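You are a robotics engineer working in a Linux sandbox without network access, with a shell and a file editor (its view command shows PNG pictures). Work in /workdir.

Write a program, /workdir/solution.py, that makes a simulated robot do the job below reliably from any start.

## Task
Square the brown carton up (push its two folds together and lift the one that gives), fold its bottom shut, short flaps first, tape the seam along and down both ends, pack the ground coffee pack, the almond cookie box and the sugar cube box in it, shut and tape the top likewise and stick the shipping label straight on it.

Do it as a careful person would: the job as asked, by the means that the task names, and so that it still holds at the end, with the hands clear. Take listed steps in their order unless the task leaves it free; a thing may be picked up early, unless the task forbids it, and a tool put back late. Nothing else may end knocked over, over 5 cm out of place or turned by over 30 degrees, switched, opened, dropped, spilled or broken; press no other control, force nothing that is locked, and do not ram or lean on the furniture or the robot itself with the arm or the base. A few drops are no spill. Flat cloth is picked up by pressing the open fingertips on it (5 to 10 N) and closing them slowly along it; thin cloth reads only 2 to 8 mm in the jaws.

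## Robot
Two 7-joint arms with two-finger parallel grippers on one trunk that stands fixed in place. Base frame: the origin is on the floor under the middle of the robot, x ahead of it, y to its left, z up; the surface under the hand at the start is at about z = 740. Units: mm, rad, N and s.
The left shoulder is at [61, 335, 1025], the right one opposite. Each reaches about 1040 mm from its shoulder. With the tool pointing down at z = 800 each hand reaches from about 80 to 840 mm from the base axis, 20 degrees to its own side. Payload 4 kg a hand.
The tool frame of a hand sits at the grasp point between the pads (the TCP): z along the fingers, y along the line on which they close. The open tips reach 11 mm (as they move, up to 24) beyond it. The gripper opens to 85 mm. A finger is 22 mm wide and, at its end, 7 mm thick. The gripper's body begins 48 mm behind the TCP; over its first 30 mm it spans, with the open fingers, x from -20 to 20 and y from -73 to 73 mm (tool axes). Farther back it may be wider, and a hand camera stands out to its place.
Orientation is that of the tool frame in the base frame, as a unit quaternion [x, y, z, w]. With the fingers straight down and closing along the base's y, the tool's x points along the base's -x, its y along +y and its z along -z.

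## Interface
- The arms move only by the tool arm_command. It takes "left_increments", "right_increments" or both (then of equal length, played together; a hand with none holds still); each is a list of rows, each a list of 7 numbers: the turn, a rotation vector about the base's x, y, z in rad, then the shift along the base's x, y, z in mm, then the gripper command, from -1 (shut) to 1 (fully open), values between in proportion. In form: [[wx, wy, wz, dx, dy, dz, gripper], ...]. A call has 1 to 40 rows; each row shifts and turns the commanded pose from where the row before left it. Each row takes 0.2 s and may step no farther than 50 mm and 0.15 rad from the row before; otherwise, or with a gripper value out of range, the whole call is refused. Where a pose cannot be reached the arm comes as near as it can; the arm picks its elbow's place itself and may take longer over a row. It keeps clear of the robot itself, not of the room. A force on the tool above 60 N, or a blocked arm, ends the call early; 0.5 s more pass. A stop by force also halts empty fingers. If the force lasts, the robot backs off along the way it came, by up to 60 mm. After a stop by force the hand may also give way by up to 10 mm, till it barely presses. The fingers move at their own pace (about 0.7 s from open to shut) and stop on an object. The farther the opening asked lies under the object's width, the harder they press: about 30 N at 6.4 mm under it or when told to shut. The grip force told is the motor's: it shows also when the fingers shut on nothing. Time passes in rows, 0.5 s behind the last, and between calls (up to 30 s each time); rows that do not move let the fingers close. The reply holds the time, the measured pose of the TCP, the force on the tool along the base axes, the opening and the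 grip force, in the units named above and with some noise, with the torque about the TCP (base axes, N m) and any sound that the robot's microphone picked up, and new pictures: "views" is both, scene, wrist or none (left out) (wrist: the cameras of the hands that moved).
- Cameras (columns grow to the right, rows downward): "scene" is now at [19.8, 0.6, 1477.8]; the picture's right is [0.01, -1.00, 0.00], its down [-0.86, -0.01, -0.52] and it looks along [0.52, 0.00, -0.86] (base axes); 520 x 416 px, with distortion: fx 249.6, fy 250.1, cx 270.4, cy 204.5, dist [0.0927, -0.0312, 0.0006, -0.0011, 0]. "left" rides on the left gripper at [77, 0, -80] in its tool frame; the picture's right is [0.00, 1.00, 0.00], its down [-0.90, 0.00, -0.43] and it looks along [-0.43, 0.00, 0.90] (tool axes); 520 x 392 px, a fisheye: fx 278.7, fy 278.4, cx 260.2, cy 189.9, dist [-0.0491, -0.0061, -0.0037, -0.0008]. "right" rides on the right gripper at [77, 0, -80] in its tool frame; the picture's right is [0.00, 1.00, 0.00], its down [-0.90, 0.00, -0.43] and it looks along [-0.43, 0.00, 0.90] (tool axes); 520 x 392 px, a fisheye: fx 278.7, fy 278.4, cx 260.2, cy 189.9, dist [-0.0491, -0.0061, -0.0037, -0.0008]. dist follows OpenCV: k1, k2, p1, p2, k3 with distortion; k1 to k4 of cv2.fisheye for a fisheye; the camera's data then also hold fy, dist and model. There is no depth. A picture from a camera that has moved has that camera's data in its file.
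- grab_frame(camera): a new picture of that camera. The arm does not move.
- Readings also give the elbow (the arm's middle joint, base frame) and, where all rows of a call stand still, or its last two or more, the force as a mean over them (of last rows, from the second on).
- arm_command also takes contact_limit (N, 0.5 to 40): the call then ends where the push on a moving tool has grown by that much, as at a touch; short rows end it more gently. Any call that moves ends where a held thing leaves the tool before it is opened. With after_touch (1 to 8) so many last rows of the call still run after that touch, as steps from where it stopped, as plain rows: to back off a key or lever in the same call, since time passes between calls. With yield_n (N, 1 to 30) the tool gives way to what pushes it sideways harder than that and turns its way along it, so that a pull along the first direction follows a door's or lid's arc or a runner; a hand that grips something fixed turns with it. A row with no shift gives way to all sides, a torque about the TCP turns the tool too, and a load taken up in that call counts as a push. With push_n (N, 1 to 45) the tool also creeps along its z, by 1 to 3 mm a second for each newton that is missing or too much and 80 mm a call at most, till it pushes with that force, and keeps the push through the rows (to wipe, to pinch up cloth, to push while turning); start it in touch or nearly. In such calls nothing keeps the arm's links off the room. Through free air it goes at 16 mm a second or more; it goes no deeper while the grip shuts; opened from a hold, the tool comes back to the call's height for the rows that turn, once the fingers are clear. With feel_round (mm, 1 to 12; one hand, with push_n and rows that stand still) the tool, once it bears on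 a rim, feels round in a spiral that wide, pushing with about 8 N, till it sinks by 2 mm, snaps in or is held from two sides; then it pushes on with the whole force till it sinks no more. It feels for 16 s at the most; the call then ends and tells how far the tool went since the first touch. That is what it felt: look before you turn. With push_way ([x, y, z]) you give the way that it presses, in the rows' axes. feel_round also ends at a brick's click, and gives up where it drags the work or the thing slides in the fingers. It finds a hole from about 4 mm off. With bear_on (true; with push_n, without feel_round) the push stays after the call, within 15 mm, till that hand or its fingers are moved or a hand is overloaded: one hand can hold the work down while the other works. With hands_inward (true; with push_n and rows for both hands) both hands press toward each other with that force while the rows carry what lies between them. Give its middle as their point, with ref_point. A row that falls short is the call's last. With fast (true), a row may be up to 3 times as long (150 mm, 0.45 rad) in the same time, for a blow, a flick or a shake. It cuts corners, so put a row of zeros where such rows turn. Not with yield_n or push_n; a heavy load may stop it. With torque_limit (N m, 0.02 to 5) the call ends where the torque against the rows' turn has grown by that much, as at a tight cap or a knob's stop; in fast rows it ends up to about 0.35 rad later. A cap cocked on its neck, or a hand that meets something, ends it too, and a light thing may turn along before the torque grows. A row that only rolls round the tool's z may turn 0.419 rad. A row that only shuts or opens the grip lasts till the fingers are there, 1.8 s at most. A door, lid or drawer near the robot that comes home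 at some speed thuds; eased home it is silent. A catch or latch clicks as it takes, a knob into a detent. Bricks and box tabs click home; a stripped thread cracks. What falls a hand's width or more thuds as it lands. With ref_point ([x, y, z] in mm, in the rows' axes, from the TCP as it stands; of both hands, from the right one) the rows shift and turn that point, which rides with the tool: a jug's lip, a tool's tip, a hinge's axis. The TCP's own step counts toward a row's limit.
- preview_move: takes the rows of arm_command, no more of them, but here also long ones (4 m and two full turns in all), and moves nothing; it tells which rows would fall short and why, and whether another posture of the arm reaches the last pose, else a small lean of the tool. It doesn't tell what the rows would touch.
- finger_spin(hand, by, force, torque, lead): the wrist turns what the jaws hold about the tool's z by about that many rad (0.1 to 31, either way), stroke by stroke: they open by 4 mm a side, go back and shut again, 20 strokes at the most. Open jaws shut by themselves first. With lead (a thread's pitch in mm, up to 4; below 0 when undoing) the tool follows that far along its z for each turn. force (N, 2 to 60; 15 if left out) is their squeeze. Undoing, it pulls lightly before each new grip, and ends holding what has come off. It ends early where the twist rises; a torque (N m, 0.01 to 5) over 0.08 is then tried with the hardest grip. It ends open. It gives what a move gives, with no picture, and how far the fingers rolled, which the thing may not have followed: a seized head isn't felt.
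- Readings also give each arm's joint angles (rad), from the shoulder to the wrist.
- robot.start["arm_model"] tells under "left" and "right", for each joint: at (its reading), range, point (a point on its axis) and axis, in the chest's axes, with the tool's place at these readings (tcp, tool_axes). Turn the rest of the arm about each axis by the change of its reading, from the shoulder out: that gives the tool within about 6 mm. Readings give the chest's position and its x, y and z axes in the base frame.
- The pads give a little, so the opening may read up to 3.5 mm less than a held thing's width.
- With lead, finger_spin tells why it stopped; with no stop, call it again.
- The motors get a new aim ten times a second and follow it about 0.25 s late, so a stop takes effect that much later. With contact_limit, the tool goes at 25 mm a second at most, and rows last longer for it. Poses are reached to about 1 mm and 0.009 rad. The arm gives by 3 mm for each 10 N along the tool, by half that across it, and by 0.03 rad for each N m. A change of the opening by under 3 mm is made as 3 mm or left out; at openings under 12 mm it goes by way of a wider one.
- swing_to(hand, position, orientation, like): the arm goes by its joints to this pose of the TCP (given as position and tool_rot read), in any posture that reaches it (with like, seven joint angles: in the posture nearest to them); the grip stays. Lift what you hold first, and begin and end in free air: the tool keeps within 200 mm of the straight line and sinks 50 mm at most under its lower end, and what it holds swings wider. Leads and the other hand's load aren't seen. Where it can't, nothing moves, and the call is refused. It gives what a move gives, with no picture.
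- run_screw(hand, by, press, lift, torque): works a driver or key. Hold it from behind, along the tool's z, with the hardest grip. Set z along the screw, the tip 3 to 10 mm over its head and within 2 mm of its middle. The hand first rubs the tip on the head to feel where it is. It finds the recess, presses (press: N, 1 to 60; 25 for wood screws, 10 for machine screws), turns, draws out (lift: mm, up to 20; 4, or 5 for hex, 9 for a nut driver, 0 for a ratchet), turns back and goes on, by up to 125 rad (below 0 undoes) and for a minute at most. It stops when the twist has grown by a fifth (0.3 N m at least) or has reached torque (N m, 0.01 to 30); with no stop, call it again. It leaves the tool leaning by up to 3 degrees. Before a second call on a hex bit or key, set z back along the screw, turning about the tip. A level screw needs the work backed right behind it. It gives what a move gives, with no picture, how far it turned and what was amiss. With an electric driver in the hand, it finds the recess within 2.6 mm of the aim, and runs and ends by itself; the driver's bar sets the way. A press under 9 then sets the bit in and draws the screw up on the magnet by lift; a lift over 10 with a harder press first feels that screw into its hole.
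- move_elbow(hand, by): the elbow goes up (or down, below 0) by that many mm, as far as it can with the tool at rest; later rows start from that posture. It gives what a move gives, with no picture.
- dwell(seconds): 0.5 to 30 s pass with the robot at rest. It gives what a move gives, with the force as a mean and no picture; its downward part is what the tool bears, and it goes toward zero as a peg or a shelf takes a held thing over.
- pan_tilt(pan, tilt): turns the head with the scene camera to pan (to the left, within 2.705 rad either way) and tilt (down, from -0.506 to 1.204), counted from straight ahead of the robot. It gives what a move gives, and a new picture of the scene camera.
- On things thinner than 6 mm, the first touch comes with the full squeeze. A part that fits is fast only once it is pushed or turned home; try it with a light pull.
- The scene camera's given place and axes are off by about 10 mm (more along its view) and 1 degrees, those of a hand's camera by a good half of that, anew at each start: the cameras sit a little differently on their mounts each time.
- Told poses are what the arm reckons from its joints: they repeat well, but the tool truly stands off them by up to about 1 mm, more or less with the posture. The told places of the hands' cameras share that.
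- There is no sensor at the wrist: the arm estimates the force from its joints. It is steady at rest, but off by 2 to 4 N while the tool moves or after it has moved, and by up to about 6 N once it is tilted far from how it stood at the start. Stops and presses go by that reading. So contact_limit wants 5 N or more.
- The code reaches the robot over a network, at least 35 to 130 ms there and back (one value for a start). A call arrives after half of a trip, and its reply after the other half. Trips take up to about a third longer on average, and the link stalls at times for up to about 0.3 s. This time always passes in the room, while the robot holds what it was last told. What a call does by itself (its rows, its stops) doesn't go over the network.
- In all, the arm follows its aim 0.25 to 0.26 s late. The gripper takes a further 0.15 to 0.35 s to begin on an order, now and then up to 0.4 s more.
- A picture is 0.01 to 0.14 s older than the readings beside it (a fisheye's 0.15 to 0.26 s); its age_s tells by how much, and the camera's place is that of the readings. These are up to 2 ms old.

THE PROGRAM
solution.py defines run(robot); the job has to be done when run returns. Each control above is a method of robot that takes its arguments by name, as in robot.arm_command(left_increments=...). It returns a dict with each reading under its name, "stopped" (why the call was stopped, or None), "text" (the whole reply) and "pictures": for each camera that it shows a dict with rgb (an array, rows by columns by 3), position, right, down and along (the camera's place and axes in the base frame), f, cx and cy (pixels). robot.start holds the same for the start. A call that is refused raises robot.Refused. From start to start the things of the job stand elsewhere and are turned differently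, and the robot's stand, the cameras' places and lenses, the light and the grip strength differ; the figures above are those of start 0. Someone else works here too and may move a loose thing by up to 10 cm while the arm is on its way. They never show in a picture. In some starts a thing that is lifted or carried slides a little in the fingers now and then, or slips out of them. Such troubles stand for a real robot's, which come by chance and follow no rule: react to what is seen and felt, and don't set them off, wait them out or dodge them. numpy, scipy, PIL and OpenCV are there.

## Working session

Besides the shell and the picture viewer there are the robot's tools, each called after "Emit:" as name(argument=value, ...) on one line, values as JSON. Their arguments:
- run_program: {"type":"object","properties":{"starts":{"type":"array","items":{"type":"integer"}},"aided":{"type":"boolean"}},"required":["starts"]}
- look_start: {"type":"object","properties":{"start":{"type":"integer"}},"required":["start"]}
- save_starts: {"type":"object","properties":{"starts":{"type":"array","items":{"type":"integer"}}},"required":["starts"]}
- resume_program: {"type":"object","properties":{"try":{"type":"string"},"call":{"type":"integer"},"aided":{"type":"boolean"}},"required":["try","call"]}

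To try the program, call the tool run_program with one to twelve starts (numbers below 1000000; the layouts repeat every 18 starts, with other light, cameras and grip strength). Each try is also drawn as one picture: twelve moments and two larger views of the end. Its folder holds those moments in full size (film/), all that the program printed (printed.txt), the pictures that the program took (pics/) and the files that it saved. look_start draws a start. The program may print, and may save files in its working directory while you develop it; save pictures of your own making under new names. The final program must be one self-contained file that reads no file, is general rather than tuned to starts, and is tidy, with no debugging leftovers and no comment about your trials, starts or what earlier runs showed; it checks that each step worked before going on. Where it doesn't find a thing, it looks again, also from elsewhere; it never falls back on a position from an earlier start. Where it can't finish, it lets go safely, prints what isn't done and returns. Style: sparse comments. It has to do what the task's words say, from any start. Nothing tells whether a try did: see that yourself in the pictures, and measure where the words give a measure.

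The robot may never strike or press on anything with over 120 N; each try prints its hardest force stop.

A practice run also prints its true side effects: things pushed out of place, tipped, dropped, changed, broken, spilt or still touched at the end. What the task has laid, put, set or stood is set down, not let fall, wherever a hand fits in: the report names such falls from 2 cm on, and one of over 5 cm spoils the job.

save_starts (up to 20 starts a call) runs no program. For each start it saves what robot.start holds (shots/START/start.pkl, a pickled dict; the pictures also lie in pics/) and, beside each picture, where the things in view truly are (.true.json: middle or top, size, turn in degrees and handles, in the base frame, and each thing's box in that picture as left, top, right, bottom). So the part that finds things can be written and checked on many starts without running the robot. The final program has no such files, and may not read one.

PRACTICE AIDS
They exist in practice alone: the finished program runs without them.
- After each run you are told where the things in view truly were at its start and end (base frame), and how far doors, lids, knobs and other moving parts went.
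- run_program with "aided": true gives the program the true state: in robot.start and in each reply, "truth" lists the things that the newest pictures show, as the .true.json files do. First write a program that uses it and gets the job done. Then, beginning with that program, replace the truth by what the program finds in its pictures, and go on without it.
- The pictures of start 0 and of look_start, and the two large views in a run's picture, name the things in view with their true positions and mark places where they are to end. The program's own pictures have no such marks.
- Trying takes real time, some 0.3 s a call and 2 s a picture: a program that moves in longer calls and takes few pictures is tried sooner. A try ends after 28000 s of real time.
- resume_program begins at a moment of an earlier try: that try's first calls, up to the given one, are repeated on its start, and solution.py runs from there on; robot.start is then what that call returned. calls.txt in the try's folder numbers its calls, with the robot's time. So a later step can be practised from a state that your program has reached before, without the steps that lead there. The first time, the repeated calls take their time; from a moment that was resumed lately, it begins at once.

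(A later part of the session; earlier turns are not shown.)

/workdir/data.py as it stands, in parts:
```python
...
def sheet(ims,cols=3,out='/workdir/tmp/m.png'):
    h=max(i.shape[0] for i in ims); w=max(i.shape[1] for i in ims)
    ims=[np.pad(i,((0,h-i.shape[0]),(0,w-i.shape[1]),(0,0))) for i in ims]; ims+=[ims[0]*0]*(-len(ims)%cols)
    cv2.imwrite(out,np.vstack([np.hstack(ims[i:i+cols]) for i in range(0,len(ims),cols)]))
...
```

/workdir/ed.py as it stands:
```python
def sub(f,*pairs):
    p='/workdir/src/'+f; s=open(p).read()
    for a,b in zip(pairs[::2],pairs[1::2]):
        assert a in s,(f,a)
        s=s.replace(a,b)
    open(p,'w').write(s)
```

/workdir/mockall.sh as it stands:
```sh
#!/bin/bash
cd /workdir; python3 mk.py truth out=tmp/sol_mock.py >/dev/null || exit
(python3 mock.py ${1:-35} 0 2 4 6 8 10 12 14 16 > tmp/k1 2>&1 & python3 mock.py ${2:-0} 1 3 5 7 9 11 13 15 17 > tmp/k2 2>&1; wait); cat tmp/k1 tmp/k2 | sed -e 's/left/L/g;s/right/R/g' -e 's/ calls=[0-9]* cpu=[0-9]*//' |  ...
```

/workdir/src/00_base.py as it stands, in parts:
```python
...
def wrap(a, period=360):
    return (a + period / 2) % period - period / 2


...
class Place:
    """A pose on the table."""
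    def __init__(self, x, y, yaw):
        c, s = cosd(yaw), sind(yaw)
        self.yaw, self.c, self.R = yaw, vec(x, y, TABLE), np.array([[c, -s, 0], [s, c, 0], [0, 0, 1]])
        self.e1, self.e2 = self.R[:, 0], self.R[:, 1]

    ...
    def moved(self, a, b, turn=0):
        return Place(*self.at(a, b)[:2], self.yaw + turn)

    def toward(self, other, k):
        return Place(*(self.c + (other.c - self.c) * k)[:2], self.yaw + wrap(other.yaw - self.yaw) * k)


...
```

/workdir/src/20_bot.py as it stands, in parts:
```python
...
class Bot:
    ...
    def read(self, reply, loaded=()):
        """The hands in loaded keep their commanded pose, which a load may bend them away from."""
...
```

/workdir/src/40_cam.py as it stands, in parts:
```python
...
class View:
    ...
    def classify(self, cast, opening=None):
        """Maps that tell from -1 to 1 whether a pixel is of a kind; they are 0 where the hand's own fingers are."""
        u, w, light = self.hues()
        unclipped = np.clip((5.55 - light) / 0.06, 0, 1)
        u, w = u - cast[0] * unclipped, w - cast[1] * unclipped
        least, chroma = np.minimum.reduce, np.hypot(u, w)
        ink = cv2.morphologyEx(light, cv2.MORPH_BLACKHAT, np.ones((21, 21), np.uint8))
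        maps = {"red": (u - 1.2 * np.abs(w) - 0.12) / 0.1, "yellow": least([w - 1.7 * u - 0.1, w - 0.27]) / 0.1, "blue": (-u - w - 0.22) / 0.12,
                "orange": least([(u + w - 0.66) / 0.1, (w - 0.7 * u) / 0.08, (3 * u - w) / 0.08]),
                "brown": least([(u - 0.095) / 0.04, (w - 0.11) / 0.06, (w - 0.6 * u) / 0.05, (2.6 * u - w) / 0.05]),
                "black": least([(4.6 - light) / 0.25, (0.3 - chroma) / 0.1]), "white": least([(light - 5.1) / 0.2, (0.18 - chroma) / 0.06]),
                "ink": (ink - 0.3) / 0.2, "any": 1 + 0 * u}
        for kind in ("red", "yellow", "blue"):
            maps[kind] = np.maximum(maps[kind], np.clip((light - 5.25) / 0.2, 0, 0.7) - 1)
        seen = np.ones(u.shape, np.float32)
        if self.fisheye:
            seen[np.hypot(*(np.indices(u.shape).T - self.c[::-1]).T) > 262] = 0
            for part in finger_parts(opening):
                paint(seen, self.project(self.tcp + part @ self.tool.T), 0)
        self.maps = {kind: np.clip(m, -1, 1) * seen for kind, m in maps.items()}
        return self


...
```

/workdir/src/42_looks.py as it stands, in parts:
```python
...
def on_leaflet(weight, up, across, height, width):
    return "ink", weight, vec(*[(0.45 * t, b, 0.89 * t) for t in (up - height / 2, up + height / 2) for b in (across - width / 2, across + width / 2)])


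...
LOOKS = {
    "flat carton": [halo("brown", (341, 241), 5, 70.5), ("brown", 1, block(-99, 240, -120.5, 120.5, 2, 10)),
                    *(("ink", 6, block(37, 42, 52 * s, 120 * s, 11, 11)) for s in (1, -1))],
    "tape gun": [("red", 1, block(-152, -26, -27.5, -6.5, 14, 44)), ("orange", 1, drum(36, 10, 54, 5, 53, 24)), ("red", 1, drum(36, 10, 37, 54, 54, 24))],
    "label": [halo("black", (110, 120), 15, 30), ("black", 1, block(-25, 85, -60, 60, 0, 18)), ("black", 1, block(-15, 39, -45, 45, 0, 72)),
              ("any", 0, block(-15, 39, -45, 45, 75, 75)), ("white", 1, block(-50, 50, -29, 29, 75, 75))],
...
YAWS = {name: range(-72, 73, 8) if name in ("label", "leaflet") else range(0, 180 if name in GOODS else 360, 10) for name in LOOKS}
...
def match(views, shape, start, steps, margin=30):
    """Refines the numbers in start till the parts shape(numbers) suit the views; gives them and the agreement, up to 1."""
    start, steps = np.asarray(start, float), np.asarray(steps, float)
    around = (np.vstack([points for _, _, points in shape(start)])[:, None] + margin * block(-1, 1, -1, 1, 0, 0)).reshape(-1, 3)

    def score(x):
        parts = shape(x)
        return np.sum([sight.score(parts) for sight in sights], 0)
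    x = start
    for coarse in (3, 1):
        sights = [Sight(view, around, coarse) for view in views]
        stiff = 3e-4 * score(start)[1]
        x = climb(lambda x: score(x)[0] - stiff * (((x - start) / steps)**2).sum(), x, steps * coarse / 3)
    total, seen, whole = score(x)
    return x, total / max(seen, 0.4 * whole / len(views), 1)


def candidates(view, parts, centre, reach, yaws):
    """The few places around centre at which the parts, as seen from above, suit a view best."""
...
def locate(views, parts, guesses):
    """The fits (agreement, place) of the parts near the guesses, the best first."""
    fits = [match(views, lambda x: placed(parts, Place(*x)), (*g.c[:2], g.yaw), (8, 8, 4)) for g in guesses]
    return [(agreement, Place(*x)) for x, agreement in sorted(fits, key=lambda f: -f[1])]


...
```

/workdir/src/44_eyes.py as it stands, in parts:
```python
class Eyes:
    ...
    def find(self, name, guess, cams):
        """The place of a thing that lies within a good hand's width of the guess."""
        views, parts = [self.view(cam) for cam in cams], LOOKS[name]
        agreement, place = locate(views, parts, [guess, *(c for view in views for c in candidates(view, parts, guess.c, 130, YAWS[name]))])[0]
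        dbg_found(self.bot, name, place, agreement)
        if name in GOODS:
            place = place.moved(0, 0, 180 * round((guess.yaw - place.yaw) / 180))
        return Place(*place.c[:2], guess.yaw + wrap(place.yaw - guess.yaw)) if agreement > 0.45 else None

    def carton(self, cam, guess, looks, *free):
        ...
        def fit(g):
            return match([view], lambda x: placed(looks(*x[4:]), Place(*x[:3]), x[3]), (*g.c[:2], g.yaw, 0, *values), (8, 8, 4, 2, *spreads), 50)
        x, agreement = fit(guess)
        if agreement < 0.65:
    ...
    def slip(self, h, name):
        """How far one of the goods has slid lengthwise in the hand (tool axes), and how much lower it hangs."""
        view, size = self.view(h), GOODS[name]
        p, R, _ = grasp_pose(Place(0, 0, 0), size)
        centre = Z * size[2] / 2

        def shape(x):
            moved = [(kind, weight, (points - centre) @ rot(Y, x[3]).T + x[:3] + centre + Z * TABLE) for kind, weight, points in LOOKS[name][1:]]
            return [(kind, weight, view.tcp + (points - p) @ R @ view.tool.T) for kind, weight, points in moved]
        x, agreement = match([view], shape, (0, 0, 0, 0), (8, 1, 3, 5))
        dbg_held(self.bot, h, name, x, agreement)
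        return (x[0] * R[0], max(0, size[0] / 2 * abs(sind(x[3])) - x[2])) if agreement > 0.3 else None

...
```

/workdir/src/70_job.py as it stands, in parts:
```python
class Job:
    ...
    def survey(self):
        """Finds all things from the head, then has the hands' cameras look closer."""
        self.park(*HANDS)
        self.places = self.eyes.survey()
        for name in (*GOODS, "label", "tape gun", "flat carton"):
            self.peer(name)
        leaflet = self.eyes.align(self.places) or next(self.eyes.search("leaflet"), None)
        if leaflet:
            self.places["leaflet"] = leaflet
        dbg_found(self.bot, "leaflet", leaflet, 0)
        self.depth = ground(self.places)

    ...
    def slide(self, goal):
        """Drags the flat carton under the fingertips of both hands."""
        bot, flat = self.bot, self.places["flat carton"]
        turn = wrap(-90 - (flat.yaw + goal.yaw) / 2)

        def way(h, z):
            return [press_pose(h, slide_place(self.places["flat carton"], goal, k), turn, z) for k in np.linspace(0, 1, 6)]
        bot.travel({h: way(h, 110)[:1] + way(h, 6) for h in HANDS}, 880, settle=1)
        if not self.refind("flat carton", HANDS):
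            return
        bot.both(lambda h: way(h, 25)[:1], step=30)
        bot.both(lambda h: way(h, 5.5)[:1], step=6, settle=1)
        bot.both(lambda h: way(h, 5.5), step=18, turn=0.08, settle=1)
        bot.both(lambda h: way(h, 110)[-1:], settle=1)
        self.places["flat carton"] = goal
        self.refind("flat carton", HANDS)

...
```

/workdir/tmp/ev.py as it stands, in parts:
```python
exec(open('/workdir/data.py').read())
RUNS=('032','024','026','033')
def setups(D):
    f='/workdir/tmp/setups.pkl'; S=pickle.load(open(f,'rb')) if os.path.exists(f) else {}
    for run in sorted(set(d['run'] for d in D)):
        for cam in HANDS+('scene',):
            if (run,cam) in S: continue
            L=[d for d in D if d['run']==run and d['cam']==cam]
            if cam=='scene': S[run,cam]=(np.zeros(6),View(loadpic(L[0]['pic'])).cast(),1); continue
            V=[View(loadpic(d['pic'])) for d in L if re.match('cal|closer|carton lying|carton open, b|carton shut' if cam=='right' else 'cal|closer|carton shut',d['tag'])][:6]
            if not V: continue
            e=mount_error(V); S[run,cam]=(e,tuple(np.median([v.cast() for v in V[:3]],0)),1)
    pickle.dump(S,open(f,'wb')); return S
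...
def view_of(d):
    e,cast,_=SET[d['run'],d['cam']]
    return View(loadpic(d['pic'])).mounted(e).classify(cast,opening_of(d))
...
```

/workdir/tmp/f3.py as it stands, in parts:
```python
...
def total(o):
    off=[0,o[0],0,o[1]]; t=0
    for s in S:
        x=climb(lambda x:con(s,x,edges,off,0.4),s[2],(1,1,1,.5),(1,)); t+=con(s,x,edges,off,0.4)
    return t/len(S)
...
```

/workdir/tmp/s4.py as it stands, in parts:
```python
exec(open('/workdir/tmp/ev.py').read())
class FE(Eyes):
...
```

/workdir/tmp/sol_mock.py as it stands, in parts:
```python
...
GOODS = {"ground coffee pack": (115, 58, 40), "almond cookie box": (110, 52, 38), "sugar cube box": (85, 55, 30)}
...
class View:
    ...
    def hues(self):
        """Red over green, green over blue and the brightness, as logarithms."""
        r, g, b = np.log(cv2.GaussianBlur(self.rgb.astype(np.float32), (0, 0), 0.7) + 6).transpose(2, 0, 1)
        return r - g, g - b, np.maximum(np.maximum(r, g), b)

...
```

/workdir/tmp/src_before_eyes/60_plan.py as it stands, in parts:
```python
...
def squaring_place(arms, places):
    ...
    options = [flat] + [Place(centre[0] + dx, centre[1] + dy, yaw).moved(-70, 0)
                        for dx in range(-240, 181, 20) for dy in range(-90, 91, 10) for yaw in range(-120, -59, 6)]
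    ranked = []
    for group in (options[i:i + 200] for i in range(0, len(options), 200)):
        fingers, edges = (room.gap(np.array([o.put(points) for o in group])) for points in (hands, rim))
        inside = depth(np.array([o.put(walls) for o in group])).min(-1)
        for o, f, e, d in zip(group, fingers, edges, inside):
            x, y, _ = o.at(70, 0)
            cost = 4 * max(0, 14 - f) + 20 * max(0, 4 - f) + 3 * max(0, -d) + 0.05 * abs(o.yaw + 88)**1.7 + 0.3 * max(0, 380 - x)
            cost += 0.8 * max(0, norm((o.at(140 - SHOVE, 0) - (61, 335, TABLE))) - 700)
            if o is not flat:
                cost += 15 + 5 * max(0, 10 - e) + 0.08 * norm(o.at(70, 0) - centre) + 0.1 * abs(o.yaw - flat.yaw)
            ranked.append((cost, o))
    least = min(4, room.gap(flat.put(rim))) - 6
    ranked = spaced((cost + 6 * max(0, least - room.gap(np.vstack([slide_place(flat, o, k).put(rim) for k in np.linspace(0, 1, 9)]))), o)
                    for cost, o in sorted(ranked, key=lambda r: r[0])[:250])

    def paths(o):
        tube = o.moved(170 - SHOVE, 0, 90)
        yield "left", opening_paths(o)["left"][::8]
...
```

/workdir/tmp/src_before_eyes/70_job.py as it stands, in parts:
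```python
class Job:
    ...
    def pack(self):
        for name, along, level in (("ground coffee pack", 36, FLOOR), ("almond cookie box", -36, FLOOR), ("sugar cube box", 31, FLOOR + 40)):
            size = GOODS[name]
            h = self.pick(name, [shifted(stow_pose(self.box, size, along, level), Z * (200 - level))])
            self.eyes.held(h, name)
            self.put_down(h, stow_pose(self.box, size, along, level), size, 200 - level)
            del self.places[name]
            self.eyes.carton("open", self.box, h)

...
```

View /workdir/tmp/m.png

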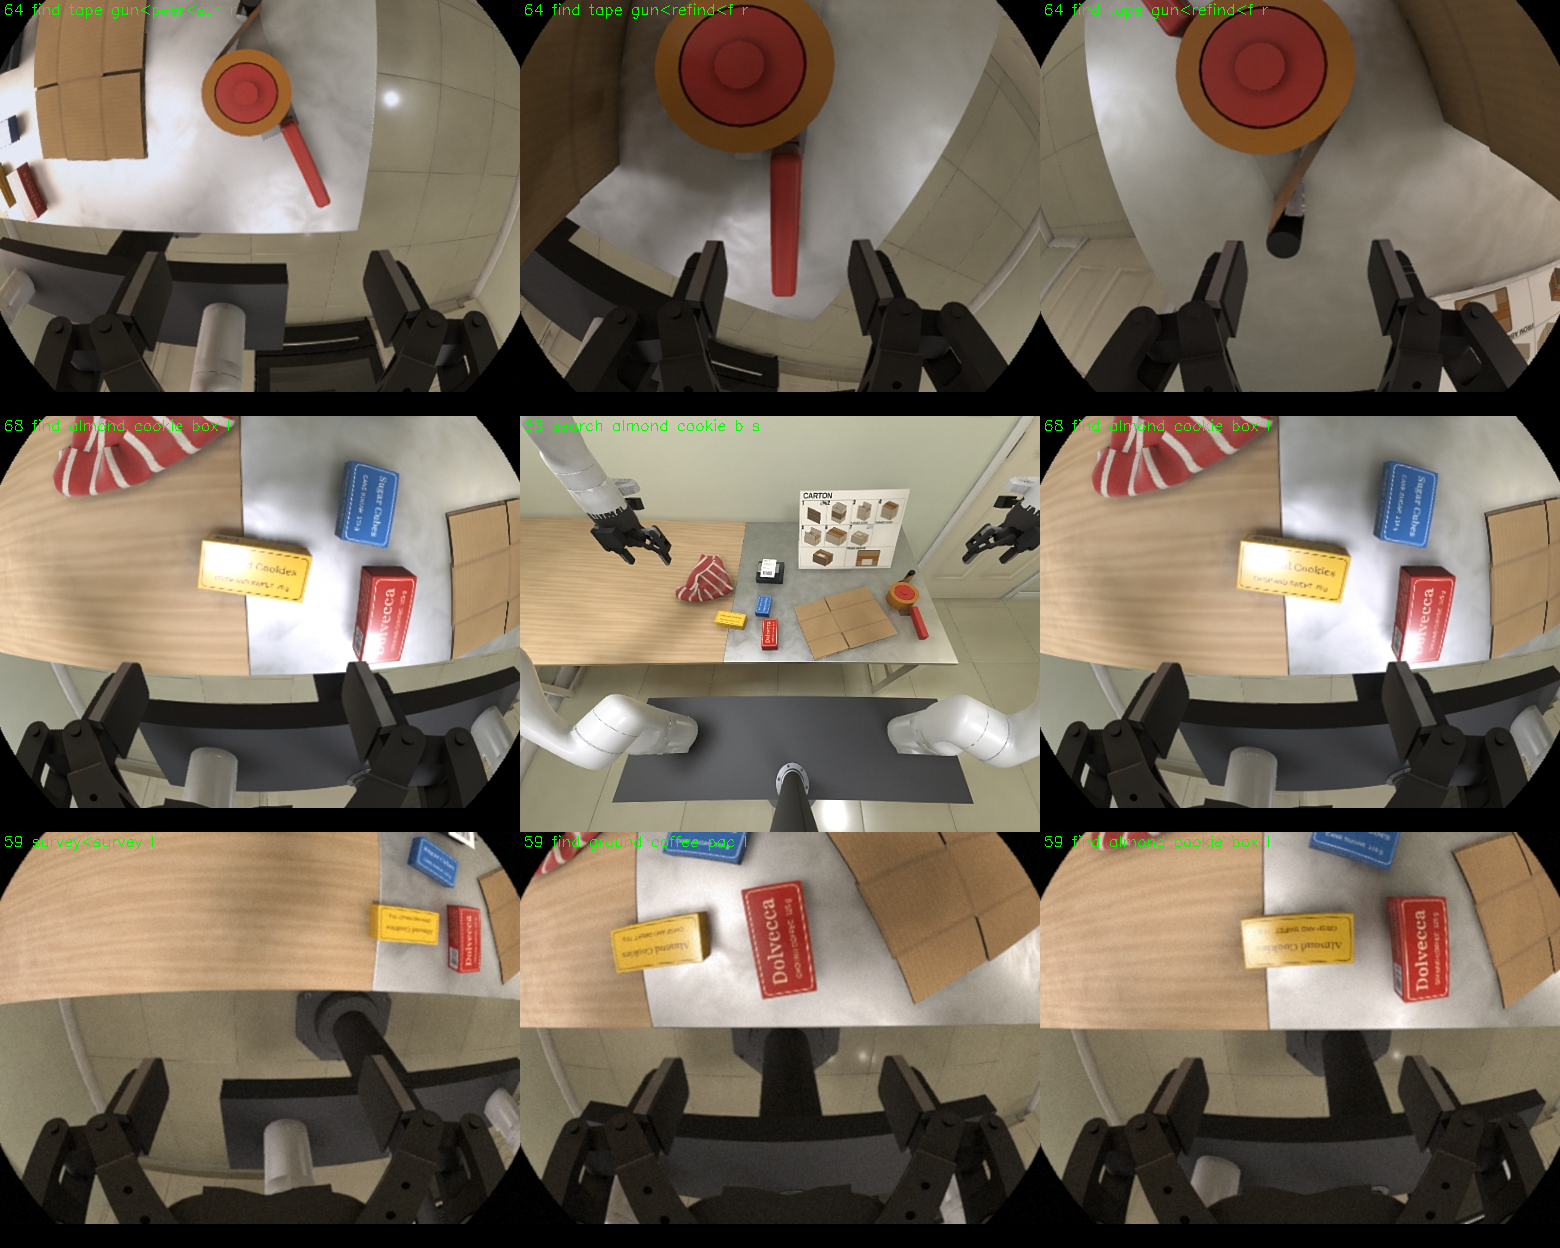

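```bash
cd /workdir && cat > tmp/e1.py <<'E'
exec(open('/workdir/ed.py').read())
sub('00_base.py','self.yaw, self.c, self.R = yaw, vec','self.yaw, self.c, self.R = wrap(yaw), vec')
sub('70_job.py','turn = wrap(-90 - (flat.yaw + goal.yaw) / 2)','turn = wrap(-90 - flat.toward(goal, 0.5).yaw)')
sub('60_plan.py','abs(o.yaw + 88)**1.7','abs(wrap(o.yaw + 88))**1.7','0.1 * abs(o.yaw - flat.yaw)','0.1 * abs(wrap(o.yaw - flat.yaw))')
sub('42_looks.py','(0.45 * t, b, 0.89 * t)','(13 + 0.45 * t, b, 0.89 * t)',
'''gives them and the agreement, up to 1."""''','''gives them, the agreement (up to 1) and the score."""''',
'return x, total / max(seen, 0.4 * whole / len(views), 1)','return x, total / max(seen, 0.4 * whole / len(views), 1), total / max(whole, 1)',
'for x, agreement in sorted(fits, key=lambda f: -f[1])]','for x, agreement, _ in sorted(fits, key=lambda f: -f[2])]')
sub('44_eyes.py','''        if name in GOODS:
            place = place.moved(0, 0, 180 * round((guess.yaw - place.yaw) / 180))
        return Place(*place.c[:2], guess.yaw + wrap(place.yaw - guess.yaw)) if agreement > 0.45 else None
''','''        if name in GOODS:
            place = place.moved(0, 0, 180 * round((guess.yaw - place.yaw) / 180))
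        return place if agreement > (0.25 if name in GOODS else 0.45) else None
''','''(8, 8, 4, 2, *spreads), 50)
''','''(8, 8, 4, 2, *spreads), 50)[:2]
''','x, agreement = match([view], shape, (0, 0, 0, 0), (8, 1, 3, 5))','x, agreement, _ = match([view], shape, (0, 0, 0, 0), (8, 1, 3, 5))')
sub('40_cam.py','least([w - 1.7 * u - 0.1, w - 0.27]) / 0.1','least([w - 1.7 * u - 0.1, w - np.interp(light, (4.7, 5.3), (0.62, 0.27))]) / 0.1')
E
python3 tmp/e1.py && python3 mk.py inspect && cat lib.py && cat > tmp/v2.py <<'E'
exec(open('/workdir/tmp/ev.py').read().replace("RUNS=('032','024','026','033')","RUNS=('032','034')").replace("re.match('cal|closer|carton lying|carton open, b|carton shut' if cam=='right' else 'cal|closer|carton shut',d['tag'])","re.match('survey|find.*peer|cal|closer|carton lying|carton open, b|carton shut' if cam=='right' else 'survey|find.*peer|cal|closer|carton shut',d['tag'])"))
L=[d for d in D if d['s']==68 and 'cookie' in d['tag'] and d['cam']!='scene']
name='almond cookie box'
for d in L:
    v=view_of(d); g=Place(*(v.eye+v.axes[:,2]*(v.eye[2]-760)/-v.axes[2,2])[:2],0)
    q,p=locate([v],LOOKS[name],candidates(v,LOOKS[name],g.c,150,YAWS[name]))[0]
    print('%.2f'%q,p.c[:2].round(),round(p.yaw))
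L=[d for d in D if d['s']==64 and 'tape gun' in d['tag']]
name='tape gun'
for d in L:
    v=view_of(d); g=Place(485,-419,26)
    q,p=locate([v],LOOKS[name],candidates(v,LOOKS[name],g.c,130,YAWS[name]))[0]
    print('%.2f'%q,p.c[:2].round(),round(p.yaw))
L=[d for d in D if d['run'][:3]=='032' and ('stowed' in d['tag'] or 'packed' in d['tag']) and d['cam']!='scene']
print(len(L))
ims=[]
for d in L[1::3][:8]:
    v=view_of(d); ims+=[cv2.resize(v.rgb[...,::-1],None,fx=.6,fy=.6),cv2.resize(np.dstack([np.uint8(v.maps['yellow']*127+128)]*3),None,fx=.6,fy=.6)]
sheet(ims,4)
E
python3 tmp/v2.py
```

```text
1990 lines
import glob,pickle,os,sys,json
os.chdir('/workdir/tmp')
src=''.join(open(f).read() for f in sorted(glob.glob('/workdir/src/[0-9]*.py')) if '45_truth' not in f)
exec(src)
exec(open('/workdir/src/45_truth.py').read().split('\n\nclass Eyes:')[0])
os.chdir('/workdir')
def start(s): return pickle.load(open(f'/workdir/shots/{s}/start.pkl','rb'))
0.40 [442. 237.] 80
0.38 [442. 236.] 79
0.37 [442. 237.] 80
0.31 [441. 237.] 80
0.34 [441. 237.] 80
0.38 [441. 237.] 79
0.36 [442. 237.] 80
0.37 [442. 236.] 79
0.40 [441. 237.] 80
0.38 [440. 236.] 79
0.71 [440. 236.] 81
0.33 [622.  -3.] 37
0.37 [ 236. -204.] -169
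0.41 [ 428. -217.] 37
0.32 [ 611. -202.] 14
0.40 [253. -81.] 140
0.44 [442. -88.] 142
0.45 [ 640. -422.] 43
0.35 [ 249. -276.] 140
0.44 [ 434. -283.] 140
0.42 [ 629. -616.] 23
0.91 [ 485. -420.] 27
0.97 [ 485. -419.] 27
0.97 [ 486. -421.] 27
0.98 [ 486. -419.] 27
0.96 [ 485. -421.] 27
0.98 [ 526. -431.] 92
26
```

```bash
cd /workdir && python3 - <<'E'
s=open('tmp/ev.py').read().replace("RUNS=('032','024','026','033')","RUNS=globals().get('RUNS',('032','034'))").replace("re.match('cal|closer|carton lying|carton open, b|carton shut' if cam=='right' else 'cal|closer|carton shut',d['tag'])","re.match('survey|find.*peer|cal|closer|carton lying|carton open, b|carton shut' if cam=='right' else 'survey|find.*peer|cal|closer|carton shut',d['tag'])")
open('tmp/ev.py','w').write(s)
E
cat > tmp/v3.py <<'E'
exec(open('/workdir/tmp/ev.py').read())
L=[d for d in D if d['s']==68 and 'cookie' in d['tag'] and d['cam']!='scene']
L=[L[0],L[3],L[13]]+[d for d in D if d['run'][:3]=='032' and ('stowed' in d['tag'] or 'packed' in d['tag']) and d['cam']!='scene'][1::3][:3]
ims=[]
for d in L:
    v=view_of(d); ims+=[cv2.resize(v.rgb[...,::-1],None,fx=.7,fy=.7),cv2.resize(np.dstack([np.uint8(v.maps['yellow']*127+128)]*3),None,fx=.7,fy=.7)]
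sheet(ims,4)
v=view_of(L[0]); u,w,l=v.hues()
print(v.rgb[150,200:315:8]); print(u[150,200:315:8],w[150,200:315:8],l[150,200:315:8])
E
python3 tmp/v3.py
```

```text
[[244 217 155]
 [255 255 252]
 [254 254 254]
 [255 255 255]
 [255 255 255]
 [255 255 255]
 [255 252 232]
 [218 200 160]
 [227 200 141]
 [255 227 136]
 [255 220 112]
 [255 217  95]
 [255 213  87]
 [255 212  85]
 [255 255 249]]
[ 0.11 -0.   -0.    0.   -0.    0.    0.01  0.07  0.12  0.12  0.15  0.16
  0.18  0.18  0.01] [ 0.3   0.01  0.    0.    0.   -0.    0.08  0.22  0.34  0.51  0.65  0.79
  0.86  0.86  0.03] [5.5  5.56 5.56 5.56 5.56 5.56 5.56 5.47 5.47 5.54 5.56 5.56 5.56 5.56
 5.56]
```

View /workdir/tmp/m.png

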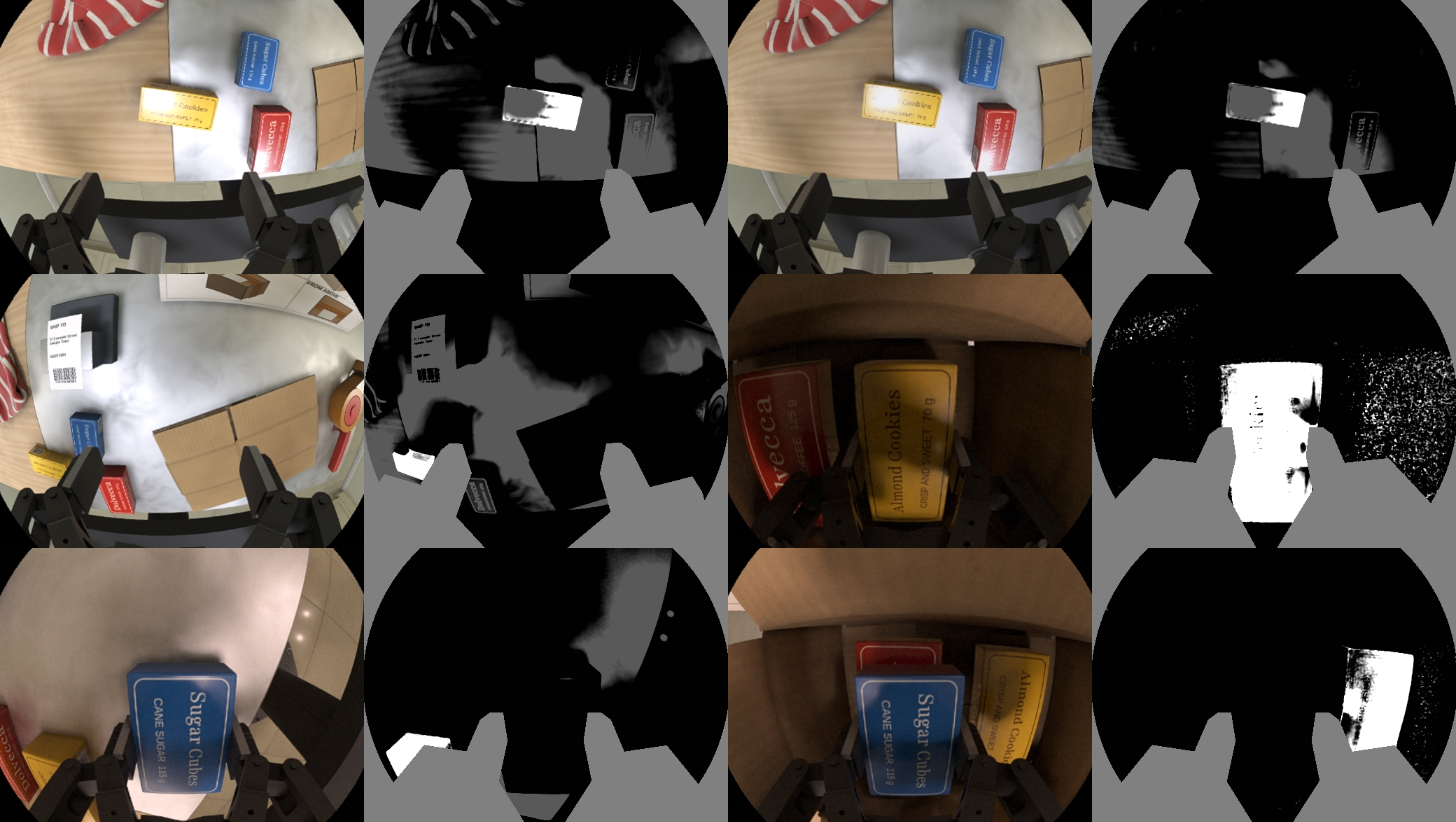

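```bash
cd /workdir && cat > tmp/e1.py <<'E'
exec(open('/workdir/ed.py').read())
sub('42_looks.py','''    def score(x):
        parts = shape(x)
        return np.sum([sight.score(parts) for sight in sights], 0)
''','''    def score(x, least=-1):
        parts = [part for part in shape(x) if part[1] >= least]
        return np.sum([sight.score(parts) for sight in sights], 0)
''','''    total, seen, whole = score(x)
    return x, total / max(seen, 0.4 * whole / len(views), 1), total / max(whole, 1)
''','''    total, seen, whole = np.transpose([score(x), score(x, 0)])
    agreement, of_body = total / np.maximum(seen, 0.4 * whole / len(views) + 1)
    return x, min(agreement, 2 * of_body), total[0] / (whole[0] + 1)
''')
sub('44_eyes.py','(0.25 if name in GOODS else 0.45)','(0.2 if name in GOODS else 0.45)')
E
python3 tmp/e1.py && python3 tmp/v2.py | head -22 | tr '\n' ';'; python3 mk.py inspect; (./mockall.sh 2>&1 | tail -20)
```

```text
0.40 [442. 237.] 80;0.38 [442. 236.] 79;0.37 [442. 237.] 80;0.24 [441. 237.] 80;0.31 [441. 237.] 80;0.38 [441. 237.] 79;0.36 [442. 237.] 80;0.37 [442. 236.] 79;0.40 [441. 237.] 80;0.38 [440. 236.] 79;0.71 [440. 236.] 81;-0.16 [622.  -3.] 37;-0.09 [ 236. -204.] -169;-0.26 [ 428. -217.] 37;-0.18 [ 611. -202.] 14;-0.07 [253. -81.] 140;-0.18 [442. -88.] 142;-0.12 [ 640. -422.] 43;-0.03 [ 249. -276.] 140;-0.06 [ 434. -283.] 140;-0.17 [ 629. -616.] 23;0.91 [ 485. -420.] 27;1991 lines
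start 4 t=600 survR1 peerL1 squaR2 carrR1 carrL2 see_L!3 see_R0 see_L!2 takeL0 labeL2 
start 6 t=590 survL2 survR3 carrL2 carrL1 see_L!2 takeL1 labeL!3 
start 8 t=603 peerL1 carrL3 see_R0 see_L!2 takeL2 labeL!3 
start 10 t=599 peerL1 carrL2 see_R1 carrL0 see_L!2 see_L!2 takeL2 labeL!3 
start 12 t=624 survL2 survR3 carrL2 carrL0 see_L!2 takeL2 labeL!3 
     put_down:1775 L table -3
start 14 t=579 peerL1 squaR2 carrR1 carrL!3 see_L!3 see_R0 see_L!2 takeL1 labeL!3 
start 16 t=609 survR3 peerL1 carrR1 carrL3 see_R0 carrL0 see_L!2 pickL0 see_L!2 takeL2 labeR1 labeL!3 
start 1 t=571 survR2 peerL1 carrL3 retuR1 carrL0 see_L!2 see_R0 takeL0 
     tape:1714 R limit [6] 0; return_gun:1631 R limit [6] 0
start 3 t=651 survL2 survR3 squaR1 squaR1 carrR0 carrL!3 see_L!3 see_R0 see_L!3 pickR!4 dragR!4 pickR1 takeL2 takeL!1 labeL2 
     drag:1732 R limit [6] 0
start 5 t=579 survL2 carrL2 tapeR1 carrR1 carrL1 see_L!3 takeL1 
start 7 t=577 survR3 peerL1 carrR0 carrL3 see_L!3 see_R0 see_L!2 peerR0 takeL1 labeL!3 
start 9 t=570 survR2 carrR1 tapeR1 carrR1 carrL1 see_L!3 takeL2 
start 11 t=576 see_L!3 see_R1 retuR1 carrR1 see_L!3 spreR1 tapeR2 takeL1 labeL!3 
start 13 t=559 peerL1 squaR1 carrR3 see_R0 retuR0 see_L!2 takeL1 labeL!3 
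start 15 t=572 peerL1 carrR1 see_R0 see_L!2 takeL2 
     square:1455 R tape gun 4; square:1456 R tape gun 4; square:1463 R tape gun 4
start 17 t=618 survL2 survR3 squaR1 carrR0 carrL2 see_L!3 see_R0 tapeR2 retuR1 carrR1 see_L!3 spreR1 takeL2 takeL!1 labeL2 
```

```bash
cd /workdir && python3 mk.py inspect
```

```text
1991 lines
```

Emit:
run_program(starts=[55,59], aided=true)

```text
start 55: the program ran to its end; ended at 112 s after 50 calls; force stops 0; side effects: none; picture: runs/035_start55/film.png
truly, at the start (base frame, mm): brown carton middle [518.0, -214.0, 742.0], turned -31.0 degrees; ground coffee pack middle [307.0, -26.0, 760.0], turned -1.0 degrees; brown carton inside top [495.0, -252.0, 813.0], turned -31.0 degrees; almond cookie box middle [290.0, 109.0, 759.0], turned -11.0 degrees; sugar cube box middle [431.0, 22.0, 755.0], turned -124.0 degrees; shipping label middle [582.0, 26.0, 815.0], turned -85.0 degrees; red tape gun middle [425.0, -581.0, 769.0], turned 6.0 degrees; brown carton back bottom flap middle [593.0, -361.0, 751.0], turned to 0.0 degrees (shut 90.0, open 0.0); brown carton front bottom flap middle [473.0, -288.0, 742.0], turned to 0.0 degrees (shut 90.0, open 0.0); brown carton left bottom flap middle [450.0, -269.0, 748.0], turned to 0.0 degrees (shut 90.0, open 0.0); brown carton back wall middle [638.0, -287.0, 751.0], turned to 178.0 degrees (shut 90.0, open 0.0); label feeder middle [612.0, 29.0, 777.0], turned -85.0 degrees; brown carton left wall middle [492.0, -199.0, 748.0], turned to 2.0 degrees (shut 90.0, open 0.0); brown carton back top flap middle [683.0, -214.0, 751.0], turned to 0.0 degrees (shut 90.0, open 0.0); brown carton left top flap middle [535.0, -128.0, 748.0], turned to 0.0 degrees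 (shut 90.0, open 0.0); brown carton front top flap middle [563.0, -141.0, 742.0], turned to 0.0 degrees (shut 90.0, open 0.0)
truly, at the end (base frame, mm): brown carton middle [533.0, -142.0, 761.0], turned -75.0 degrees; ground coffee pack middle [307.0, -26.0, 760.0], turned -1.0 degrees; brown carton inside top [490.0, -160.0, 831.0], turned -75.0 degrees; almond cookie box middle [290.0, 109.0, 759.0], turned -11.0 degrees; sugar cube box middle [431.0, 22.0, 755.0], turned -124.0 degrees; shipping label middle [582.0, 26.0, 815.0], turned -85.0 degrees; red tape gun middle [425.0, -581.0, 769.0], turned 6.0 degrees; red napkin middle [602.0, 271.0, 748.0], its own corners [[572.0, 398.0, 741.0], [641.0, 216.0, 754.0], [619.0, 318.0, 755.0], [730.0, 265.0, 749.0]], 36% lying open; brown carton back bottom flap middle [485.0, -299.0, 755.0], turned to -1.2 degrees (shut 90.0, open 0.0); brown carton back wall middle [569.0, -277.0, 756.0], turned to 178.0 degrees (shut 90.0, open 0.0); brown carton right top flap middle [656.0, -284.0, 749.0], turned to -0.1 degrees (shut 90.0, open 0.0); brown carton back top flap middle [652.0, -255.0, 759.0], turned to 0.1 degrees (shut 90.0, open 0.0)
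truly, parts that move: brown carton back bottom flap turns from 90 (shut) to 0 (open) degrees: 0 at the start, -1.2 to 0.5 on the way, -1.2 at the end; brown carton front bottom flap turns from 90 (shut) to 0 (open) degrees: 0 at the start, -0.3 to 0.1 on the way, -0.3 at the end; brown carton left bottom flap turns from 90 (shut) to 0 (open) degrees: 0 at the start, 0 to 0.4 on the way, 0.4 at the end; brown carton back wall turns from 90 (shut) to 0 (open) degrees: 178 at the start, 178 to 178 on the way, 178 at the end; brown carton left wall turns from 90 (shut) to 0 (open) degrees: 2 at the start, 2 to 2 on the way, 2 at the end; brown carton back top flap turns from 90 (shut) to 0 (open) degrees: 0 at the start, 0 to 0.1 on the way, 0.1 at the end; brown carton left top flap turns from 90 (shut) to 0 (open) degrees: 0 at the start, 0 to 0.4 on the way, 0.4 at the end; brown carton front top flap turns from 90 (shut) to 0 (open) degrees: 0 at the start, 0 to 0.1 on the way, 0 at the end
Stopped: a hand ran into something. Not done: squaring the carton, standing it bottom up, folding the bottom, taping the bottom, turning the carton over, opening the top, packing, folding the top, taping the top, labelling.

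start 59: the program ran to its end; ended at 306 s after 151 calls; force stops 0; side effects: none; picture: runs/035_start59/film.png
truly, at the start (base frame, mm): brown carton middle [567.0, -167.0, 742.0], turned -59.0 degrees; ground coffee pack middle [494.0, 28.0, 760.0], turned 9.0 degrees; brown carton inside top [529.0, -190.0, 813.0], turned -59.0 degrees; almond cookie box middle [498.0, 163.0, 759.0], turned 93.0 degrees; sugar cube box middle [614.0, 103.0, 755.0], turned -106.0 degrees; shipping label middle [706.0, 77.0, 815.0], turned -94.0 degrees; brown carton left bottom flap middle [481.0, -184.0, 748.0], turned to 0.0 degrees (shut 90.0, open 0.0); brown carton front bottom flap middle [494.0, -212.0, 742.0], turned to 0.0 degrees (shut 90.0, open 0.0); brown carton back bottom flap middle [567.0, -331.0, 751.0], turned to 0.0 degrees (shut 90.0, open 0.0); brown carton left wall middle [552.0, -141.0, 748.0], turned to 2.0 degrees (shut 90.0, open 0.0); brown carton back wall middle [640.0, -286.0, 751.0], turned to 178.0 degrees (shut 90.0, open 0.0); brown carton left top flap middle [622.0, -98.0, 748.0], turned to 0.0 degrees (shut 90.0, open 0.0); brown carton front top flap middle [641.0, -122.0, 742.0], turned to 0.0 degrees (shut 90.0, open 0.0); brown carton back top flap middle [714.0, -241.0, 751.0], turned to 0.0 degrees (shut 90.0, open 0.0); red tape gun middle [604.0, -508.0, 769.0], turned -4.0 degrees; label feeder middle [736.0, 75.0, 777.0], turned -94.0 degrees
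truly, at the end (base frame, mm): brown carton middle [557.0, -126.0, 861.0], turned -159.0 degrees; ground coffee pack middle [494.0, 28.0, 760.0], turned 9.0 degrees; brown carton inside top [583.0, -193.0, 906.0], turned -159.0 degrees; almond cookie box middle [498.0, 163.0, 759.0], turned 93.0 degrees; sugar cube box middle [614.0, 103.0, 755.0], turned -106.0 degrees; shipping label middle [706.0, 77.0, 815.0], turned -94.0 degrees; brown carton right bottom flap middle [519.0, -219.0, 908.0], turned to 89.9 degrees (shut 90.0, open 0.0); brown carton right wall middle [485.0, -230.0, 861.0], turned to 87.6 degrees (shut 90.0, open 0.0); brown carton back bottom flap middle [591.0, -228.0, 912.0], turned to 90.1 degrees (shut 90.0, open 0.0); red tape gun middle [605.0, -509.0, 769.0], turned -4.0 degrees; brown carton back wall middle [604.0, -262.0, 861.0], turned to 92.4 degrees (shut 90.0, open 0.0); brown carton front bottom flap middle [570.0, -159.0, 912.0], turned to 90.2 degrees (shut 90.0, open 0.0); brown carton right top flap middle [486.0, -230.0, 779.0], turned to 0.7 degrees (shut 90.0, open 0.0); brown carton back top flap middle [604.0, -262.0, 775.0], turned to -0.2 degrees (shut 90.0, open 0.0); brown carton left bottom flap middle [642.0, -169.0, 908.0], turned to 89.9 degrees (shut 90.0, open 0.0); red napkin middle [752.0, 321.0, 748.0], its own corners [[722.0, 448.0, 741.0], [791.0, 267.0, 754.0], [769.0, 368.0, 755.0], [880.0, 315.0, 749.0]], 36% lying open
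truly, parts that move: brown carton left bottom flap turns from 90 (shut) to 0 (open) degrees: 0 at the start, 0 to 112.1 on the way, 89.9 at the end; brown carton front bottom flap turns from 90 (shut) to 0 (open) degrees: 0 at the start, -31.2 to 90.3 on the way, 90.2 at the end; brown carton back bottom flap turns from 90 (shut) to 0 (open) degrees: 0 at the start, -47.1 to 90.3 on the way, 90.1 at the end; brown carton left wall turns from 90 (shut) to 0 (open) degrees: 2 at the start, 2 to 128.6 on the way, 87.6 at the end; brown carton back wall turns from 90 (shut) to 0 (open) degrees: 178 at the start, 51.4 to 178 on the way, 92.4 at the end; brown carton left top flap turns from 90 (shut) to 0 (open) degrees: 0 at the start, 0 to 0 on the way, 0 at the end; brown carton front top flap turns from 90 (shut) to 0 (open) degrees: 0 at the start, -2.6 to 13.5 on the way, 0.3 at the end; brown carton back top flap turns from 90 (shut) to 0 (open) degrees: 0 at the start, -0.8 to 8.5 on the way, -0.2 at the end
Stopped: the tape isn't cut. Not done: taping the bottom, turning the carton over, opening the top, packing, folding the top, taping the top, labelling.
```

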